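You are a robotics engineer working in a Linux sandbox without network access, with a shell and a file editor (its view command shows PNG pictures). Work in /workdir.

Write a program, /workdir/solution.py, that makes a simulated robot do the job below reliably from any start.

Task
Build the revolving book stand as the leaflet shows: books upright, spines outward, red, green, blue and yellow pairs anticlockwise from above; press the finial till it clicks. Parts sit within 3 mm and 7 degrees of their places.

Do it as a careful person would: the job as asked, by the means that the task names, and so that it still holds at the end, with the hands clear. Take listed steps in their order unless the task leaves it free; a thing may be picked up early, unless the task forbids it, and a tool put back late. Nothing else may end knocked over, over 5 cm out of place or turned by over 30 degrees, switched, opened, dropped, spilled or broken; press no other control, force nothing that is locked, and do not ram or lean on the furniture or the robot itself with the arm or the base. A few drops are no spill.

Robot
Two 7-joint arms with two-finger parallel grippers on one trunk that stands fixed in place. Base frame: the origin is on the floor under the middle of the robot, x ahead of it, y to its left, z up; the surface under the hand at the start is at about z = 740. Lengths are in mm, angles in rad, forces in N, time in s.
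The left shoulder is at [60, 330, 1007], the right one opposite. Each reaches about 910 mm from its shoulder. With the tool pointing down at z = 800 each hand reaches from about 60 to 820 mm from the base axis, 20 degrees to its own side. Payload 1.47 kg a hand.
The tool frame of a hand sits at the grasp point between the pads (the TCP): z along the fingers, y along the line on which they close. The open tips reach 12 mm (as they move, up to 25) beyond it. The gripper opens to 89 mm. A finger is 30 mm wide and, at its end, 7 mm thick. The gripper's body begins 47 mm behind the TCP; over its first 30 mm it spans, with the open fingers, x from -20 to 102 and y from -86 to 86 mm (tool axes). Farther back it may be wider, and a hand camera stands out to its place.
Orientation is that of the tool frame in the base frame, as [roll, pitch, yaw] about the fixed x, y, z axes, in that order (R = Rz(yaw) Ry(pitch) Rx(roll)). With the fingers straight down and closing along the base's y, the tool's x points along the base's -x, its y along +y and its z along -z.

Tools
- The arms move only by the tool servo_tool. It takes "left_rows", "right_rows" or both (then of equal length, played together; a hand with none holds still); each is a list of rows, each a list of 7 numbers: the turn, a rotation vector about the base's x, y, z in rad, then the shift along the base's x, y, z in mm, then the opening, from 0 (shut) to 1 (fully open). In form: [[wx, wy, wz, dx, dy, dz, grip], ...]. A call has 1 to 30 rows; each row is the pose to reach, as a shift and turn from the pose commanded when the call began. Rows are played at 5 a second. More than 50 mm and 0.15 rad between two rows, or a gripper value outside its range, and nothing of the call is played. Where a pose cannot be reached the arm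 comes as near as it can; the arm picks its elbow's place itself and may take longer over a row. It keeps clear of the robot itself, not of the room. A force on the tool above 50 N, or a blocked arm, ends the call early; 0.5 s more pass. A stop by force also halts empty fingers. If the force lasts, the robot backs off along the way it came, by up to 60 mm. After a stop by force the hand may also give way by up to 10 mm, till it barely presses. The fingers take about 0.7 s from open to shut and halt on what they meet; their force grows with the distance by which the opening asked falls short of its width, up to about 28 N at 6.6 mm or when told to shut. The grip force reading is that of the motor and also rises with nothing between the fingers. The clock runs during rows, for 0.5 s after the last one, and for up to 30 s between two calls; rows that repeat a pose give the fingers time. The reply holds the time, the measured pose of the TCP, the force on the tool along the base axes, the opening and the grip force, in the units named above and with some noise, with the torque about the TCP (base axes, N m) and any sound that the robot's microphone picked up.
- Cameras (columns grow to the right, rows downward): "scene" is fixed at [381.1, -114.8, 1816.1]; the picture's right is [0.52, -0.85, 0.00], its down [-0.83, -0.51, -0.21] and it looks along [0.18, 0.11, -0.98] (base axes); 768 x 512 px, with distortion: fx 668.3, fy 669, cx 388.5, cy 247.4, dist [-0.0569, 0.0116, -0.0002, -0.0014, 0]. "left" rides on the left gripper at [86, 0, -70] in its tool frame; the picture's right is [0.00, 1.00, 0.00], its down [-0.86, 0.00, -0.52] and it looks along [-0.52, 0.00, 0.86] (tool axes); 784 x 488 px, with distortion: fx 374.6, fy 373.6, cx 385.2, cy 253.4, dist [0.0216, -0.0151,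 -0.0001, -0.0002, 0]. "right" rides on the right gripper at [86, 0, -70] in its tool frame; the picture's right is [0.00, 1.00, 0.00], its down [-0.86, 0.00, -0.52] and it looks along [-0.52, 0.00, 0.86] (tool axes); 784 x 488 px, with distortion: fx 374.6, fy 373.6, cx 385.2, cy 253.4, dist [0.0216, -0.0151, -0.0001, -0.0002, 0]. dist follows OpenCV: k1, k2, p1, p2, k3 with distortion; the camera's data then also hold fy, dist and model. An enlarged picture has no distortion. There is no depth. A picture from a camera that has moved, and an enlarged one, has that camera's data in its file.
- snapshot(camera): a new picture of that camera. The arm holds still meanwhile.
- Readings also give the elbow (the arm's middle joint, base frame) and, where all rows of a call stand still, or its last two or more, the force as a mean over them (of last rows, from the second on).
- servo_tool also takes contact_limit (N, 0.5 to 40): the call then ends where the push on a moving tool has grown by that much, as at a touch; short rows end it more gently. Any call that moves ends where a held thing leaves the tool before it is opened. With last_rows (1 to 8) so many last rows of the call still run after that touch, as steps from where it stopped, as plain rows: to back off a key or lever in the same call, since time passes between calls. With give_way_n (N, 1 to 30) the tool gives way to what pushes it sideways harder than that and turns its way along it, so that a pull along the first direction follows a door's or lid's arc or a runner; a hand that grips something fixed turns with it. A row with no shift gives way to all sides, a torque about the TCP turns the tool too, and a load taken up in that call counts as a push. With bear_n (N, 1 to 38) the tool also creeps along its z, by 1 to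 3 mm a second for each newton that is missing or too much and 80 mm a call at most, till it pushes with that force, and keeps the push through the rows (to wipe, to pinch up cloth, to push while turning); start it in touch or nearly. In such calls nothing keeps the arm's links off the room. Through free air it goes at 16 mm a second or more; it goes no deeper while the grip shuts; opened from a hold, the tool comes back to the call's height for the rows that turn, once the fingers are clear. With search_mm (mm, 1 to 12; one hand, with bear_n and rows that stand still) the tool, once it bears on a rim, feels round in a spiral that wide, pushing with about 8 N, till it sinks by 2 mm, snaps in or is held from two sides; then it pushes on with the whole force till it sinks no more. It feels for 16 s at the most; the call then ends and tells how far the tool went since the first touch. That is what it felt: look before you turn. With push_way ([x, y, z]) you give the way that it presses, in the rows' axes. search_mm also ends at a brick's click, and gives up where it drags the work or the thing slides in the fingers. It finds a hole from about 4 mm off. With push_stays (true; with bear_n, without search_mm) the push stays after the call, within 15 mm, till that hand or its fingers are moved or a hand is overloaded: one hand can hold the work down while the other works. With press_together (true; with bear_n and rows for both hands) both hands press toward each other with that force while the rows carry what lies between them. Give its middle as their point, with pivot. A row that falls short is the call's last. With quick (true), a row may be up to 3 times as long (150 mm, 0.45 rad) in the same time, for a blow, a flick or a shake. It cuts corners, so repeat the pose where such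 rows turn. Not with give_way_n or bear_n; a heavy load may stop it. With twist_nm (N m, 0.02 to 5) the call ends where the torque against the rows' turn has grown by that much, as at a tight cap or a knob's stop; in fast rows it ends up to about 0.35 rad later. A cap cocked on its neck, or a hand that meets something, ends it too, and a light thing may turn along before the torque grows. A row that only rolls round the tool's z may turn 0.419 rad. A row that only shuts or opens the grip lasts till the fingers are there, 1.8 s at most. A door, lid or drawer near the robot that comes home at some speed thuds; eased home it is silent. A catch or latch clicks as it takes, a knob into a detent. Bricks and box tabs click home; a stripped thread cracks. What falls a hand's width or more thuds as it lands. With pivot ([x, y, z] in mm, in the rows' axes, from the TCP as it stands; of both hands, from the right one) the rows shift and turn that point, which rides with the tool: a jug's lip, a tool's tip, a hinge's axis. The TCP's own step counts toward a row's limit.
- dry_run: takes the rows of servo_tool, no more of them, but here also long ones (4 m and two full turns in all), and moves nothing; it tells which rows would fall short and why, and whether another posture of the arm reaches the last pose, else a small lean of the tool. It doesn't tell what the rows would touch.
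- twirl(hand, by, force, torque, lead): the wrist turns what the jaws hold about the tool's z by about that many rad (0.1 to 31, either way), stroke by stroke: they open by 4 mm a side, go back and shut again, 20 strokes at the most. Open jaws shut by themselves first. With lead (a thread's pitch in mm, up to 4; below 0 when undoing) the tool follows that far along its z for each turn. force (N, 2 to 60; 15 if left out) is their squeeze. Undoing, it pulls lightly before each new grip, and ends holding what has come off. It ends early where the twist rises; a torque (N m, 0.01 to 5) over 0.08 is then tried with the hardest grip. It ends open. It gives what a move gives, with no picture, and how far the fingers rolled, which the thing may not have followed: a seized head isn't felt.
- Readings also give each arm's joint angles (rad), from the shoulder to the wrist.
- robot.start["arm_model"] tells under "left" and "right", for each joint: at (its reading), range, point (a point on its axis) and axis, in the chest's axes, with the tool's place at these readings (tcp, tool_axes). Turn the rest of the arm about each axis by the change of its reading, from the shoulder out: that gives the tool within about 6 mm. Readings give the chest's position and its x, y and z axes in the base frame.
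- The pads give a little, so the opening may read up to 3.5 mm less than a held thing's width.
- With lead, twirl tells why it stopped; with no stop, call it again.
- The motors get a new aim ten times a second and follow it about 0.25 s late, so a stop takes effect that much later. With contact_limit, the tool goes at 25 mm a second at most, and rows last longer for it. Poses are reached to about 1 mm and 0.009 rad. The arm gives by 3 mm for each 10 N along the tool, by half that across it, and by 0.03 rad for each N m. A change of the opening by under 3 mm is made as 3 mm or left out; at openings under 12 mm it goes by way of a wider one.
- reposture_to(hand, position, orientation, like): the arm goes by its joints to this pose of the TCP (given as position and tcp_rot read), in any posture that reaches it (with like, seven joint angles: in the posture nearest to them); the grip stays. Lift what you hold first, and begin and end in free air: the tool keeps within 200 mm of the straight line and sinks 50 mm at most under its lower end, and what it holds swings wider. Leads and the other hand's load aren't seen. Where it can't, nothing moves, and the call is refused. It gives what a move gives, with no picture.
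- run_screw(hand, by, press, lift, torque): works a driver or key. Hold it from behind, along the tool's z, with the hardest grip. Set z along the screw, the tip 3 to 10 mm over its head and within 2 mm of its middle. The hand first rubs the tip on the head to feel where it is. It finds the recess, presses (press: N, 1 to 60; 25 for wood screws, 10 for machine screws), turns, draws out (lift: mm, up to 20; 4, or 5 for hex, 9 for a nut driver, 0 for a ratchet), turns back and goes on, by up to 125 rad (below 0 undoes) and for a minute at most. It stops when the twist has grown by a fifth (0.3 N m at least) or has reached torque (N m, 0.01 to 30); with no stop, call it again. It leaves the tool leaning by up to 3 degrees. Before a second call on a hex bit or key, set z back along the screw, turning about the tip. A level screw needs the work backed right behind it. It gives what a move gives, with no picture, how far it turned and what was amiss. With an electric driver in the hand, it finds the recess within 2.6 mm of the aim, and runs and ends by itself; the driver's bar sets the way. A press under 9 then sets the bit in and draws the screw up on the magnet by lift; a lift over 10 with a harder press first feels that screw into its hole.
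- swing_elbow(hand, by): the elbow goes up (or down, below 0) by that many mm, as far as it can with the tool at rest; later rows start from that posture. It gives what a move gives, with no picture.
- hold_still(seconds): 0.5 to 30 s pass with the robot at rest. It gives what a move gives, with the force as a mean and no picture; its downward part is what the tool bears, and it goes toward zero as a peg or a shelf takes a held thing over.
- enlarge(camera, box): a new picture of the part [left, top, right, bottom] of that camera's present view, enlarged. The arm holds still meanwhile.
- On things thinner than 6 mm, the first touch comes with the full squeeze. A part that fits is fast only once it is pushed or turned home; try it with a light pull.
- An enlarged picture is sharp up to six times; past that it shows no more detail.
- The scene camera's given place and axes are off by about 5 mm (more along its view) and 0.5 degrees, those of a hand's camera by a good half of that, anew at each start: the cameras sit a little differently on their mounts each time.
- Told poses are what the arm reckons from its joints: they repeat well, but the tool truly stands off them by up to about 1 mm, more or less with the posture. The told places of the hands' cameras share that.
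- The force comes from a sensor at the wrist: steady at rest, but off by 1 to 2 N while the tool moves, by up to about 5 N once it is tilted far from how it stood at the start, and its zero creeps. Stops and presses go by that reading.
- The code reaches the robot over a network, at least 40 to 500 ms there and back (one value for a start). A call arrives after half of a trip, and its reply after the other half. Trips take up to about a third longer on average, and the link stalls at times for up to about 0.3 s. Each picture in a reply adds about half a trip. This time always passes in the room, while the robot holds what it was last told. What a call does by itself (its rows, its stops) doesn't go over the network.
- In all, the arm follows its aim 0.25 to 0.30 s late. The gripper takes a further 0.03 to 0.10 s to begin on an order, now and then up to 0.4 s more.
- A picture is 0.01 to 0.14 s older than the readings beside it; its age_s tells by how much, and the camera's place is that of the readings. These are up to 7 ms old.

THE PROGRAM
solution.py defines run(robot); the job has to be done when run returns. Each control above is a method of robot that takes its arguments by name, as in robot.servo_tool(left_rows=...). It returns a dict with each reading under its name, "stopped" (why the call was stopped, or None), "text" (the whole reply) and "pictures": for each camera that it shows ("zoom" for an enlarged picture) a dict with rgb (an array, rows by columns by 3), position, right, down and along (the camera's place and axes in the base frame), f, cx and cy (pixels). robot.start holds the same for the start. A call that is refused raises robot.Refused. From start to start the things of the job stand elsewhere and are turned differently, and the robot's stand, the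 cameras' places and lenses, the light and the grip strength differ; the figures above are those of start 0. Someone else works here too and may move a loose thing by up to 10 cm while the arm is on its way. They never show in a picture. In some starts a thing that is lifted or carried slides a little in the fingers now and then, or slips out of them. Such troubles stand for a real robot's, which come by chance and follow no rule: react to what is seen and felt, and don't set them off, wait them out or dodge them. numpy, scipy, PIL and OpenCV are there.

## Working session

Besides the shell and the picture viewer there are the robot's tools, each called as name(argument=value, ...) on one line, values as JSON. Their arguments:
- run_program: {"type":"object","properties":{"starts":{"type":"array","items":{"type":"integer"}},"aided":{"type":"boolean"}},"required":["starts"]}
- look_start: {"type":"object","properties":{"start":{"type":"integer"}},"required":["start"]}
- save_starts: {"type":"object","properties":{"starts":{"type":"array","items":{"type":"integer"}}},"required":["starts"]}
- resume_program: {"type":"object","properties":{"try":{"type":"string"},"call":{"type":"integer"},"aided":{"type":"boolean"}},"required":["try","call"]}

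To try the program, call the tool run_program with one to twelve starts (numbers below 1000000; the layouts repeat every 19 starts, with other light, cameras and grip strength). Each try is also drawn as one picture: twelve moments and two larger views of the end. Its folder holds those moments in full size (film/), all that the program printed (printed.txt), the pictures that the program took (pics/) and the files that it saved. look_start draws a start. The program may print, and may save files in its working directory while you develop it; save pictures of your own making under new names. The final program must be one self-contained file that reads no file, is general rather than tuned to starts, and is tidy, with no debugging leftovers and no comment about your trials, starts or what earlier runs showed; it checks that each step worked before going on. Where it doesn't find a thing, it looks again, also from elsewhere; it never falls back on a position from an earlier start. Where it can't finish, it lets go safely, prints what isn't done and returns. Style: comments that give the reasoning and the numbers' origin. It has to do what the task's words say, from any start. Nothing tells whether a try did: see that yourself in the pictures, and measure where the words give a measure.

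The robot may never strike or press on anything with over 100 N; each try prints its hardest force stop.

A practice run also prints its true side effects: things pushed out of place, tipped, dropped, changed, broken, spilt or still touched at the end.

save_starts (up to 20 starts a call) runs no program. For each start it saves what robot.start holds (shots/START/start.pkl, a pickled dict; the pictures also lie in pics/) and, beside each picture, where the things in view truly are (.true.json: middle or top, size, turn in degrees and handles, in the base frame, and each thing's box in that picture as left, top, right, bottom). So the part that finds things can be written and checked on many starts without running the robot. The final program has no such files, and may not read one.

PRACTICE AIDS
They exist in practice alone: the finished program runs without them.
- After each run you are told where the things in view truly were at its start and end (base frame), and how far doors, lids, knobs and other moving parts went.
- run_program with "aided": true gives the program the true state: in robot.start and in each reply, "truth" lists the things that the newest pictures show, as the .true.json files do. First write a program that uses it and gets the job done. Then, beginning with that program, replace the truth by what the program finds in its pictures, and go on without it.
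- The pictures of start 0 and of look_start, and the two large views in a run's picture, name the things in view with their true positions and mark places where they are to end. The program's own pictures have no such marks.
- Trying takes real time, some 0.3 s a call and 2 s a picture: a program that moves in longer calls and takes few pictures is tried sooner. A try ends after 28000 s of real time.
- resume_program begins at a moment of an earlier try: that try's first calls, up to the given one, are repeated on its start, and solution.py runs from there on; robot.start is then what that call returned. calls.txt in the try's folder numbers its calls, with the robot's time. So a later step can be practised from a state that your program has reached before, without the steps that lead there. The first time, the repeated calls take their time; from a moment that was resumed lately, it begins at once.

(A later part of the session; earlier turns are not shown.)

```bash
cd /workdir && cat dev/go.sh dev/mk.sh && dev/go.sh && wc -l src/* solution.py && cat dev/_cfg.py
```

```text
#!/bin/bash
# go.sh [stop step name] [checkpoint file] : builds the logging version
cd /workdir; python3 - "$@" <<'Q'
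import sys,base64,os
a=sys.argv[1:]+['','']
open('dev/_cfg.py','w').write('_SKIP=%r\n_STOP=%r\n_CK=%r\n'%(os.environ.get('SKIP','@'),a[0],base64.b64encode(open(a[1],'rb').read()).decode() if a[1] else ''))
Q
dev/mk.sh dev/_cfg.py dev/harness.py dev/drive.py
#!/bin/bash
# concatenates src/*.py (and any extra files) into solution.py
cd /workdir; python3 - "$@" <<'P'
import sys,glob
parts=[open(f).read().strip('\n') for f in sorted(glob.glob('src/*.py'))+sys.argv[1:]]
s='\n\n\n'.join(parts)+'\n'
compile(s,'solution.py','exec')
open('solution.py','w').write(s)
open('dev/sol.py','w').write('\n\n\n'.join(parts[:len(parts)-len(sys.argv)+1])+'\n')
P
   120 src/10_base.py
   251 src/12_shapes.py
   227 src/14_view.py
   327 src/16_find.py
   288 src/20_hand.py
   156 src/25_grasp.py
   586 src/30_bench.py
   482 src/40_job.py
  2570 solution.py
  5007 total
_SKIP='@'
_STOP=''
_CK=''
```

```bash
cd /workdir && cat src/30_bench.py
```

```text
# ---------------------------------------------------------------------------------------------
# The workbench: what stands where, and taking things up.
# ---------------------------------------------------------------------------------------------

# Where the TCP goes (x, y, heading) for the pictures that cover each arm's half of the table.
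LOOKOUTS = {"left": [(330, 290, -0.4), (400, 20, 0.3), (580, 130, 0.0), (520, 330, -1.5)],
            "right": [(330, -480, 0.4), (330, -200, -0.3), (600, -250, 0.0), (530, -520, 1.5)]}
FINDERS = {FOOT: find_foot, LOWER_DECK: find_lower_deck, TOP_DECK: find_top_deck, PARTITION: find_partitions,
           RING: find_ring, FINIAL: find_finial, BOOK: find_books, POST: find_posts}
PARTS_OF = {"left": list(FINDERS)[:6], "right": list(FINDERS)[6:]}
KIT = ([(shape, None) for shape in [FOOT, RING, LOWER_DECK, TOP_DECK, FINIAL] + [PARTITION, POST] * 4]
       + [(BOOK, cover) for cover in PAIRS * 2])
# The support of a fit from which a thing counts as seen, and the least that will do with other signs.
SEEN, FAINT = 0.45, 0.27
# Places on the lower deck, whose four sides are alike. The books' places come from fitting the
# leaflet's drawings: spines flush with the partition's end.
SIDES = [upright([0, 0, 0], side * PI / 2) for side in range(4)]
PARTITION_SEATS = [side @ upright([*SLOT_AT, PLATE - SLOT_DEPTH]) for side in SIDES]
POST_SEATS = [side @ upright([HOLE_AT, HOLE_AT, PLATE - PIN_DEPTH]) for side in SIDES]
BOOK_SEATS = [[side @ upright([44.8, y, PLATE]) for y in (7.7, 39.6)] for side in SIDES]


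def times_seen(thing, views):
    return sum(view.sees(thing.cloud).mean() for view in views)


def spot_lower_deck(views, table):
    """Until a camera's mount is known its views disagree by up to 10 mm, so each is asked alone."""
    spread = np.array([4, 4, 3, 0.01, 0.01, 0.04])
    fits = [best_fit(LOWER_DECK, pose, [view], spread) for _, pose in find_lower_deck(Plan(views, table.boards, table.area))
            for view in views if times_seen(Thing(LOWER_DECK, pose), [view]) > 0.7]
    if not fits:
        raise Trouble("no lower deck is in sight")
    return Thing(LOWER_DECK, max(fits, key=lambda fit: fit.support).pose)


class Bench:
    def __init__(self, robot):
        self.robot, self.left, self.right = robot, Hand(robot, "left"), Hand(robot, "right")
        self.loose, self.built = [], []
        self.overviews = {"left": [], "right": []}
        self.table = None
        self.deck = None                    # the uppermost deck that is on the spindle
        self.working = self.trying = None   # the arm at work, and the pose it is going for
        # Within one step: where a lost part may well be, poses that failed, places that proved empty.
        self.hints, self.tried, self.doubted = [], [], []

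    @property
    def spindle(self):
        hubs = [self.deck] if self.deck else self.loose_ones(FOOT)
        return at_height(hubs[0].pose.p, TABLE) if hubs else np.zeros(3)

    def loose_ones(self, shape, cover=None):
        return [thing for thing in self.loose if thing.shape is shape and cover in (None, thing.cover)]

    def built_at(self, shape, seat):
        return [thing for thing in self.built if thing.shape is shape and norm(thing.seat.p - seat.p) < 12]

    def others(self, *things):
        return [other for other in self.loose + self.built if other not in things]

    def obstacles(self, *ignored):
        return np.vstack([thing.cloud for thing in self.others(*ignored) + self.table.fixtures])

    def missing(self):
        return list((Counter(KIT) - Counter((thing.shape, thing.cover) for thing in self.others())).elements())

    def lacks(self, hand):
        return any(shape in PARTS_OF[hand.side] for shape, _ in self.missing())

    def use(self, hand):
        """Only one arm works at a time; the other waits at its own side of the table."""
        if self.working not in (None, hand):
            self.park(self.working)
        self.working = hand

    def park(self, hand):
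        hand.travel(tool_pose([300, 570 * hand.sign, 1060], 0.0))

    # ----- Looking -----

    def fit(self, thing, views, shift, rise, lean, yaw, guess=None):
        """Fits a thing whose place, height, lean and yaw are known to about these amounts."""
        guess = thing.at(guess or thing.pose)
        spread = np.sqrt(np.square([[shift, shift, rise], [lean, lean, yaw]]) @ guess.pose.R ** 2).ravel()
        spread[5] *= not isinstance(thing.shape, Turned)
        if thing.shape is PARTITION and lean < 0.02 and guess.stands:
            spread[4] = 0.004    # it stands on its whole length, so it leans only sideways
        near = [other for other in self.others(thing, self.working.thing) if norm(other.middle - guess.middle) < 170]
        return best_fit(thing.shape, guess.pose, views, spread, thing.shape.middle, near)

    def recognise(self, thing, views, doubt=3.0, fallen=False):
        """Fits a thing that is known to within `doubt` mm and returns the support."""
        guesses, lean, yaw = [thing.pose], 0.015 if thing.shape in (POST, PARTITION) else 0.004, 0.015 * doubt
        if fallen or norm(thing.slant) > 0.03:
            lean = yaw = 0.1 if fallen else yaw
        if thing.shape is FINIAL and not fallen:
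            # It is too small to tell from afar which way round it lies.
            floor = at_height(thing.middle, thing.bottom)
            guesses, yaw = guesses + [upright(floor)] + [lying_finial(floor, k * PI / 3) for k in range(6)], 0.35
        fit = max((self.fit(thing, views, doubt, 3, lean, yaw, guess) for guess in guesses), key=lambda f: f.support)
        if fit.support > FAINT:
            thing.pose = fit.pose
            thing.simplify()
        return fit.support

    def rest(self, thing, eye):
        """Pictures tell lean and distance least well, so a thing that is nearly level at nearly the
        height of a known surface is put there, along the line of sight. A post that does not lie
        leans in its rack, or in the mouth of its hole."""
        leans, level = thing.shape is POST and thing.pose.R[2, 2] > 0.7, norm(thing.slant) < 0.035
        if level and not leans:
            thing.turn_by(thing.slant)
        floors = [TABLE] * (not self.table.in_tray(thing.middle)) + [TRAY + 2 * leans, DECK_SEAT + PLATE - 3.5 * leans]
        above, way = min(thing.bottom - floors, key=abs), thing.middle - eye
        if abs(above) < (8 if level else 4):
            thing.pose = thing.pose.shifted(-above * way / way[2])

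    def read_book(self, book, views):
        """Tells a book's cover, turns its pose the right way round and up, and returns the support.
        Glare can wash a cover out, so what is known of the book holds unless the views gainsay it."""
        screens, lean, ways = self.others(book), 0.004 if norm(book.slant) < 0.03 else 0.03, []
        trust = 0.08 if book.cover else 0
        book.cover = cover_of(book, views, screens)
        if not book.cover:
            return 0.0
        for way, bonus in ((book.at(book.pose), trust), (book.at(book.pose @ BOOK_REVERSED), 0)):
            if label_is_low(way, views, screens):
                way.turn_by([PI, 0, 0])
            fit = self.fit(book, views, 1.5, 2, lean, 0.03, way.pose)
            ways.append((fit.support + 0.3 * spine_evidence(book.at(fit.pose), views, screens) + bonus, fit))
        fit = max(ways, key=lambda pair: pair[0])[1]
        book.pose = fit.pose
        return fit.support

    def take_stock(self, views, shapes, fallen=False):
        """Looks for the missing things of these shapes: places that fit by colour, then by outline."""
        for shape in shapes:
            wanted = [cover for kind, cover in self.missing() if kind is shape]
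            if not wanted:
                continue
            plan = Plan(views, self.others() + self.table.boards, self.table.area)
            trials = [(score, pose, False) for score, pose in FINDERS[shape](plan)]
            trials += [(0.55, hint.pose, False) for hint in self.hints + self.table.racked if hint.shape is shape]
            for cover in set(wanted) if fallen else []:
                known, rivals = self.others() + self.table.fixtures, {other for _, other in self.missing()} - {cover, None}
                poses = find_fallen(Thing(shape, Pose(), cover), views, known, rivals, self.table.area)
                if shape is POST:
                    poses += find_lying_posts(Plan(views, known, self.table.area))
                    poses += find_covered_posts(views, known, self.table.area, self.spindle)
                trials += [(score, pose, True) for score, pose in poses]
            rated = []
            for score, pose, anyhow in trials:
                thing = Thing(shape, pose)
                if not self.taken(thing):
                    support = self.recognise(thing, views, 3, anyhow)
                    if shape is BOOK and anyhow and support > FAINT:
                        support = self.read_book(thing, views)
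                        support -= cloth_evidence(thing, views, self.others()) if thing.cover == "blue" else 0
                    # One view alone is easily fooled, as by a tray's rim seen end on.
                    score += support - 0.3 * max(1.8 - times_seen(thing, views), 0)
                    score -= 0.15 * sum(norm(place - thing.middle) < 10 for place in self.doubted)
                    if support > FAINT and score > 1.0:
                        rated.append((score, thing))
            found = []
            for _, thing in sorted(rated, key=lambda pair: -pair[0]):
                if len(found) < len(wanted) and not self.taken(thing) and self.possible(thing):
                    found.append(thing)
                    self.loose.append(thing)
            for book in found if shape is BOOK else []:
                self.read_book(book, views)
                if not book.cover or sum(thing.cover == book.cover for thing in self.others()) > 2:
                    self.loose.remove(book)

    def taken(self, thing):
        """Whether a supposed thing is only a known one over again, or a drawing on the leaflet."""
        return (any(distances(thing.middle[None], board.cloud)[0] < 8 for board in self.table.boards)
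                or any(norm(thing.middle - other.middle) < 20 and FOOT not in (other.shape, thing.shape)
                       for other in self.others()))

    def possible(self, thing):
        """Whether a thing can truly be there: not sunk into the table or into another part."""
        cloud = thing.cloud
        return (thing.bottom > TABLE - 7 and (thing.stands or thing.shape not in BROAD)
                and sum((gaps_to(cloud, other.pose, other.shape.boxes) == 0).mean() for other in self.others(thing)) < 0.15)

    def restock(self, views, things, shapes, fallen):
        """Checks that these things are still where they were, and looks for those that are not."""
        for thing in things:
            if self.recognise(thing, views) < SEEN:
                self.loose.remove(thing)
        self.take_stock(views, shapes, fallen)

    def survey(self, hand, attempt=0):
        """Looks over an arm's half of the table, on later attempts from other places."""
        self.use(hand)
        aside = turn_z(2.4 * attempt)[:, 1] * 50 * (attempt > 1)
        views = []
        for x, y, heading in LOOKOUTS[hand.side]:
            lookout = tool_pose(aside + [x, y, 1070], heading, CAMERA_TILT)
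            if not views and not self.overviews[hand.side]:
                hand.straighten(lookout)
            hand.travel(lookout, opening=0)
            views.append(hand.look())
        hand.balance = np.median([view.felt_balance() for view in views], axis=0)
        self.overviews[hand.side] = views
        self.review(hand, attempt > 0)

    def review(self, hand, fallen=False):
        """Lists what an arm's overviews show: its own parts, or after a mishap any that are missing."""
        self.table = Table(self.overviews["left"] + self.overviews["right"])
        own = PARTS_OF[hand.side]
        self.restock(self.overviews[hand.side], [thing for thing in self.loose if thing.shape in own],
                     FINDERS if fallen else own, fallen)

    def look_round(self, hand, place, attempt=0):
        """Looks at a place from four sides, and finds out afresh what lies there."""
        views, points = [], self.obstacles()
        headings = np.array([-2.3, -0.77, 0.77, 2.3]) + 0.45 * np.sin(2.4 * attempt)
        for heading in hand.bearing(place) + headings * (1 if hand.wrist() < 0 else -1):
            # The place shows between the open fingers, which hide only the far corners.
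            tool = tool_pose(at_height(place, 960) + 40 * turn_z(heading)[:, 0], heading)
            with suppress(OutOfReach):
                self.view_from(hand, points, tool, FULL_OPENING)
            views.append(hand.look())
        if self.deck and norm((self.spindle - place)[:2]) < 220:
            if self.see_stand(views) and self.deck.shape is LOWER_DECK:
                self.see_posts(views)
        self.restock(views, [thing for thing in self.loose if norm((thing.middle - place)[:2]) < 140], FINDERS, True)

    def see_stand(self, views):
        """Measures the deck, which turns freely on its ring, with all that is on it; True if seen."""
        def likeness(pose):
            parts = [thing.at(pose @ thing.seat) for thing in self.built if thing.seat]
            return sum(np.r_[0, view.shows(part.colours[-1], part.cloud[part.cloud[:, 2] > TOP_SEAT - 35])].mean()
                       + Fit(part.shape, part.pose, [view], np.zeros(6)).support for part in parts for view in views)

        fit = self.fit(self.deck, views, 0.8, 0.5, 0.004, 0.04)
        pose = fit.pose
        if fit.support < 0.6:
            fit = max((self.fit(self.deck, views, 3, 0.5, 0.004, 0.08, self.deck.pose @ upright([0, 0, 0], yaw))
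                       for yaw in np.arange(-0.7, 0.71, 0.14)), key=lambda fit: fit.support)
            # The deck looks the same after a quarter turn, but what stands on it does not.
            pose = max((fit.pose @ upright([0, 0, 0], k * PI / 2) for k in range(4)),
                       key=lambda pose: likeness(pose) - 0.3 * pose.angle_to(self.deck.pose))
        if fit.support < SEEN:
            return False
        self.deck.pose = pose
        for thing in self.built:
            if thing.seat:
                thing.pose = pose @ thing.seat
        return True

    def see_deck(self, hand):
        view = hand.look(self.deck.cloud)
        if not self.see_stand([view]):
            raise Trouble("the stand is not where it was")
        return view

    def see_posts(self, views):
        """A falling part can make a post jump in its hole and keel over. One with under half the usual
        support of 0.7 counts as missing, and a missing one may lean any way out of an empty hole."""
        for seat in POST_SEATS:
            for post in self.built_at(POST, seat):
                if times_seen(post, views) > 1.5 and self.fit(post, views, 0.5, 0.5, 0.015, 0.015).support < 0.35:
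< truncated lines 266-325 >
...self.trying, kind is grasps))
        self.trying, wanted = choices[0] if choices else (None, False)
        return wanted

    def lost(self, thing):
        self.loose.remove(thing)
        self.doubted.append(thing.middle)
        return Trouble(f"the {thing.shape.name} is not where it was seen")

    def sight(self, hand, thing, grasps):
        """Looks closely from beside and then from just above the grasp. Where the two lines of sight
        cross is the thing's height. The closer look comes last, as things may be moved meanwhile."""
        points, eyes, lines = self.obstacles(thing), [], []
        for first in (True, False):
            self.choose(hand, thing, grasps)
            outward = np.arctan2(*(thing.middle - self.spindle)[1::-1]) + len(self.tried)
            grasp = self.trying or Grasp(tool_pose(thing.middle, outward), 30, 40)
            tool = tool_pose(at_height(grasp([0, 0, 20]), thing.top + 45), heading_of(grasp))
            if first:
                self.view_from(hand, points, hand.beside(tool, 45).shifted(35 * UP), grasp.opening)
            else:
                while clearance(points, tool, grasp.opening) < 15:
                    tool = tool.shifted(5 * UP)
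                hand.travel(tool, opening=grasp.opening)
            view, cover = hand.look(np.vstack([thing.cloud + 6 * first, thing.cloud - 6 * first])), thing.cover
            support = self.recognise(thing, [view], 3 if first else 1.5)
            if first and cover and support > FAINT:
                support = self.read_book(thing, [view])
            if support < SEEN or thing.cover != cover:
                raise self.lost(thing)
            eyes.append(view.camera.p)
            lines.append(thing.middle - view.camera.p)
        share = np.linalg.lstsq(np.c_[lines[0], -lines[1]], eyes[1] - eyes[0], rcond=None)[0][1]
        thing.pose = thing.pose.shifted((share - 1) * lines[1])
        self.rest(thing, eyes[1])
        if not self.possible(thing):
            raise self.lost(thing)
        if hand.room(points, grasp, grasp.opening) < 5:
            view = hand.look()
            for other in self.others(thing, *self.built):
                if norm(other.middle - thing.middle) < 80 and self.recognise(other, [view], 1.5) > SEEN:
                    self.rest(other, view.camera.p)

    def pick(self, hand, thing):
        """Takes a thing by the chosen grasp and lifts it clear of its rack or neighbours."""
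        grasp, way = self.trying, self.trying.way
        ready = grasp.shifted(way / way[2] * (hand.aim.p[2] - 12 - grasp.p[2]))
        if hand.aim.angle_to(ready) > 0.2:
            ready = grasp.shifted(way / way[2] * (thing.top + 10 - lowest(grasp, finger_boxes(grasp.opening))))
            hand.travel(hand.lifted(ready), opening=grasp.opening)
            blocked = hand.feel(ready, 25, 5)
        else:
            blocked = hand.go(ready, opening=grasp.opening)
        idle = hand.force, hand.twist
        if blocked or (hand.feel(grasp, 25, 5) and (hand.pose.p - grasp.p) @ way > 2.5):
            raise Trouble(f"the fingers met something on their way to the {thing}")
        hand.set_opening(0)
        if not grasp.width - 3.5 < hand.opening < (grasp.opening if grasp.askew else grasp.width + 3.5):
            hand.set_opening(grasp.opening)
            raise Trouble(f"the fingers missed the {thing}")
        # The pads square the thing to the line on which they close, and centre it.
        closing = hand.pose.R[:, 1]
        thing.turn_by(np.cross(grasp.R[:, 1], closing) @ thing.pose.R)
        if thing.shape in SAME_UPSIDE_DOWN and thing.pose.R[:, 2] @ grasp.R[:, 2] > 0:
            thing.turn_by([0, PI, 0])
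        hand.thing, hand.grasp, self.trying = thing, grasp, None
        hand.hold(thing.pose.shifted(closing * ((hand.pose.p - thing.middle) @ closing)))
        thing.home = thing.pose
        self.hints.append(thing.at(thing.home))
        self.trace_load(hand)
        under = self.covered(thing)
        if len(under):
            out = min((side.R[:, 0] * (78 - (under @ side.R[:, 0]).min()) for side in SIDES), key=norm)
            hand.feel(hand.aim.shifted(self.deck.pose.R @ out + UP), 25, 5)
        hand.draw_out(way, *idle)

    def take(self, user, thing, grasps=work_grasps):
        """Takes a thing by one of `grasps`, after moving it or standing it up if none has room."""
        for _ in range(5):
            hand = self.fetcher(user, thing)
            self.use(hand)
            if self.hemmed_in(hand, thing, grasps) and self.slide_stand(hand, thing):
                continue
            self.sight(hand, thing, grasps)
            ready = self.choose(hand, thing, grasps)
            if not self.trying:
                self.make_room(hand, thing)
                continue
            self.pick(hand, thing)
            if ready and hand is user:
                return
            self.set_aside(hand)
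            if thing.shape is BOOK and thing.home.R[2, 2] < 0.85:
                # Its label may have been out of sight while it lay.
                hand.travel(thing.pose @ tool_pose([90, 0, 200], 0.0) if thing.stands else hand.aim)
                self.read_book(thing, [hand.look(thing.cloud)])
        raise Trouble(f"the {thing} cannot be got ready")

    def make_room(self, hand, thing):
        """Puts aside a loose part that hems a thing in: one that frees it, or else the nearest.
        A post stays in its rack, as it cannot stand elsewhere."""
        def can_take(part, *without):
            return bool(self.rate_grasps(hand, any_grasps(part), self.obstacles(part, *without)))
        near = [other for other in self.others(thing, *self.built) if norm(other.middle - thing.middle) < 130
                and not (other.shape in (FOOT, POST) and other.stands) and can_take(other)]
        if not near:
            self.tried = []
            raise Trouble(f"there is no room for the fingers round the {thing}")
        self.take(hand, max(near, key=lambda other: (can_take(thing, other), -norm(other.middle - thing.middle))),
                  any_grasps)
        self.set_aside(hand)

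    def covered(self, thing):
        """Those points of a thing that are under the lower deck, in the deck's axes."""
        if not self.deck:
            return []
        points = self.deck.pose.inverse()(thing.cloud)
        return points[(abs(points[:, :2]) < 76).all(1) & (thing.cloud[:, 2] < DECK_SEAT)]

    def hemmed_in(self, hand, thing, grasps):
        """Whether a thing lies so close by the stand that there is no safe grasp. A post that is pinched
        askew swings round, and would lever at the foot."""
        if not self.deck or thing.bottom > DECK_SEAT or distances(self.spindle[None], thing.cloud)[0] > 115:
            return False
        self.choose(hand, thing, grasps)
        grasp, self.trying = self.trying, None
        return not grasp or (grasp.askew and thing.shape is POST)

    def slide_stand(self, hand, thing):
        """Slides the stand away from a part that has fallen too close to it; False if there is no better site.
        The stand is above the payload, so the hand takes only half its weight, by rising 2.5 mm against
        the arm's give. It moves along the closing line, so that the pads keep the spindle upright."""
        foot = self.built[0]
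        places, bare = self.spots(foot)
        moves, now = distances(places, self.spindle[None]), norm((thing.middle - self.spindle)[:2])
        gain = (np.minimum(distances(places, thing.middle[None]), 170) - now - 0.2 * moves
                - 2 * self.awkwardness(places, foot)) * (bare > 78) * (moves < 100)
        if gain.max() < 15:
            return False
        way = places[gain.argmax()] - self.spindle
        heading = hand.bearing(self.spindle) + wrap(np.arctan2(-way[0], way[1]) - hand.bearing(self.spindle), PI)
        hand.travel(tool_pose(at_height(self.spindle, 980), heading), opening=30)
        self.see_deck(hand)
        grasp = tool_pose(at_height(self.spindle, self.deck.top + 2 + tip_reach(8)), heading)
        if hand.feel(grasp, 25, 4):
            raise Trouble("the fingers met something on their way to the spindle")
        hand.set_opening(0)
        hand.go(grasp.shifted(UP * 2.5), speed=5)
        hand.feel(hand.aim.shifted(way), 15, 16)
        hand.go(hand.aim.shifted(-UP * 2.5), speed=5)
        for part in self.built:
            part.pose = part.pose.shifted(at_height(hand.pose.p - grasp.p, 0))
        hand.set_opening(30)
        hand.rise(CROSSING + 30)
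        self.see_deck(hand)
        return True

    def fetcher(self, user, thing):
        """The other arm brings over what lies at the end of this one's reach, if only it can."""
        nearer = self.left if thing.middle[1] > 0 else self.right
        if nearer is not user and norm((thing.middle - SHOULDER[user.side])[:2]) > 600:
            points = self.obstacles(thing)
            for grasps, hand in itertools.product((any_grasps(thing), askew_grasps(thing, self.spindle)), (user, nearer)):
                if any(grasp.find_way(points) for _, grasp in self.rate_grasps(hand, grasps, points)):
                    return hand
        return user

    def fit_load(self, hand, shape, view, shift, swing, guess=None):
        """Fits the load, which may have shifted along and swung about the tool's axes by so much."""
        spread = (np.array([shift, swing]) @ abs(hand.held.R)).ravel()
        return best_fit(shape, guess or hand.thing.pose, [view], spread, hand.held.inverse()(PADS))

    def trace_load(self, hand):
        """Notes where the load's crosswise edges show before it is lifted, to tell a slide by."""
        shape, view = hand.thing.shape, hand.look(hand.thing.cloud)
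        fit = self.fit_load(hand, shape, view, [0.4, 0.5, 0.4], [0.005] * 3)
        if fit.support > SEEN:
            hand.hold(fit.pose)
        seen = Edges(shape, hand.thing.pose, view)
        for edges in (seen.traced(), np.c_[seen.points, seen.directions]):
            hand.trace = Shape(shape.name, None, [edges[abs(edges[:, 3:] @ hand.held.R[1]) > 0.6]], [], shape.boxes)
            if len(hand.trace.edges) > 12:
                break

    def see_load(self, hand):
        """Measures how the load sits now. Edges abound, so a slide is believed only if it explains
        three further samples, and any other shift, as from a knock, only if it explains eight."""
        view, slides, rated = hand.look(hand.thing.cloud), np.arange(1.2, 18, 0.3), []
        evidence = np.array([Edges(hand.trace, hand.slid(by), view).evidence() for by in slides])
        evidence *= evidence == ndimage.maximum_filter1d(evidence, 7)
        for doubt, by, play in [(0, 0, 0.2), (8, 0, 2.5),
                                *[(3 + 0.1 * by, by, 0.2 + 0.06 * by) for by in slides[evidence.argsort()[-3:]]]]:
            fit = self.fit_load(hand, hand.trace, view, [play, 0, play], [0, play / 70, 0], hand.slid(by))
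            rated.append((fit.edges[0].evidence() - doubt - 0.3 * fit.stretch, fit.pose))
        hand.hold(max(rated, key=lambda pair: pair[0])[1])
        fit = self.fit_load(hand, hand.thing.shape, view, [0, 0.4, 0], [0.005, 0, 0.005])
        if fit.support < FAINT:
            raise Trouble(f"the {hand.thing} does not sit in the fingers as it should")
        hand.hold(fit.pose)

    def put(self, hand, z, limit):
        """Lowers the load till it rests; True if that is at the height `z`. One that seems to stop
        short may only have slid down in the fingers."""
        hand.lower(z, limit)
        if hand.thing.pose.p[2] > z + 2.5:
            self.see_load(hand)
        return hand.thing.pose.p[2] < z + 3

    def set_down(self, hand, goal):
        hand.travel(hand.lifted(hand.holding_at(goal)))
        if not hand.feel(hand.holding_at(goal.shifted(UP * 24)), 25, 6):
            hand.settle(goal.shifted(UP * 22))
            hand.lower(goal.p[2], 3)
        hand.release()
        hand.go(hand.aim.shifted(UP * 30), speed=60)
        hand.rise()

    def spots(self, foot=None):
        """Places on the table, and how much bare felt there is round each, or would be without the foot."""
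        places, bare = self.table.spots(self.spindle, 0 if not foot else 110 if self.deck else 75)
        stand = [foot, *self.built] if foot else []
        return places, np.minimum(bare, distances(places, self.obstacles(self.working.thing, *stand)))

    def awkwardness(self, places, foot):
        """By how many mm sites for the stand are too near to something tall, or too far for the arms to
        reach all round it."""
        points = self.obstacles(foot, *self.built)
        return (np.maximum(135 - distances(places, points[points[:, 2] > DECK_SEAT + 8]), 0)
                + np.maximum(distances(places, SHOULDER["left"][None]) - 610, 0)
                + np.maximum(distances(places, SHOULDER["right"][None]) - 540, 0))

    def set_aside(self, hand):
        """Puts the load on a roomy spot, away from the stand to be, turned so that the arm that
        builds it in can take it."""
        thing, (places, bare) = hand.thing, self.spots()
        user = self.left if thing.shape in PARTS_OF["left"] else self.right
        points = np.vstack([self.obstacles(thing)] + [TOP_DECK.cloud + at_height(self.spindle, z)
                                                      for z in np.linspace(DECK_SEAT, TOP_SEAT, 3)])
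        lack = (3 * np.maximum(thing.shape.size.max() / 2 + 20 - bare, 0)
                + np.maximum(200 - distances(places, self.spindle[None]), 0)
                + np.maximum(90 - distances(places, points[points[:, 2] > DECK_SEAT + 8]), 0)
                + np.maximum(abs(distances(places, SHOULDER[user.side][None]) - 470) - 160, 0)
                + np.maximum(distances(places, SHOULDER[hand.side][None]) - 680, 0)
                + 0.02 * distances(places, thing.middle[None]))
        rated = []
        for _ in range(6):
            place, least = places[lack.argmin()], lack.min()
            lack[distances(places, place[None]) < 60] = 999
            for heading in np.arange(12) * PI / 6:
                tool = tool_pose(place, heading, hand.grasp.set_tilt)
                there = thing.at(tool @ hand.held)
                tool = tool.shifted(place - at_height(there.middle, there.bottom))
                there = thing.at(tool @ hand.held)
                there.simplify()
                room = hand.room(points, tool, hand.grasp.opening)
                later = self.rate_grasps(user, work_grasps(there), points)
                rated.append((room + 20 * min(room, 4) - hand.strain(tool) - 0.5 * least - 20 * self.failures(tool, 60)
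                              + (later[0][0] if later else -15), tool))
        self.trying = hand.best_of(rated, 25)
        self.set_down(hand, self.trying @ hand.held)
        thing.simplify()
        self.rest(thing, thing.middle + UP)
```

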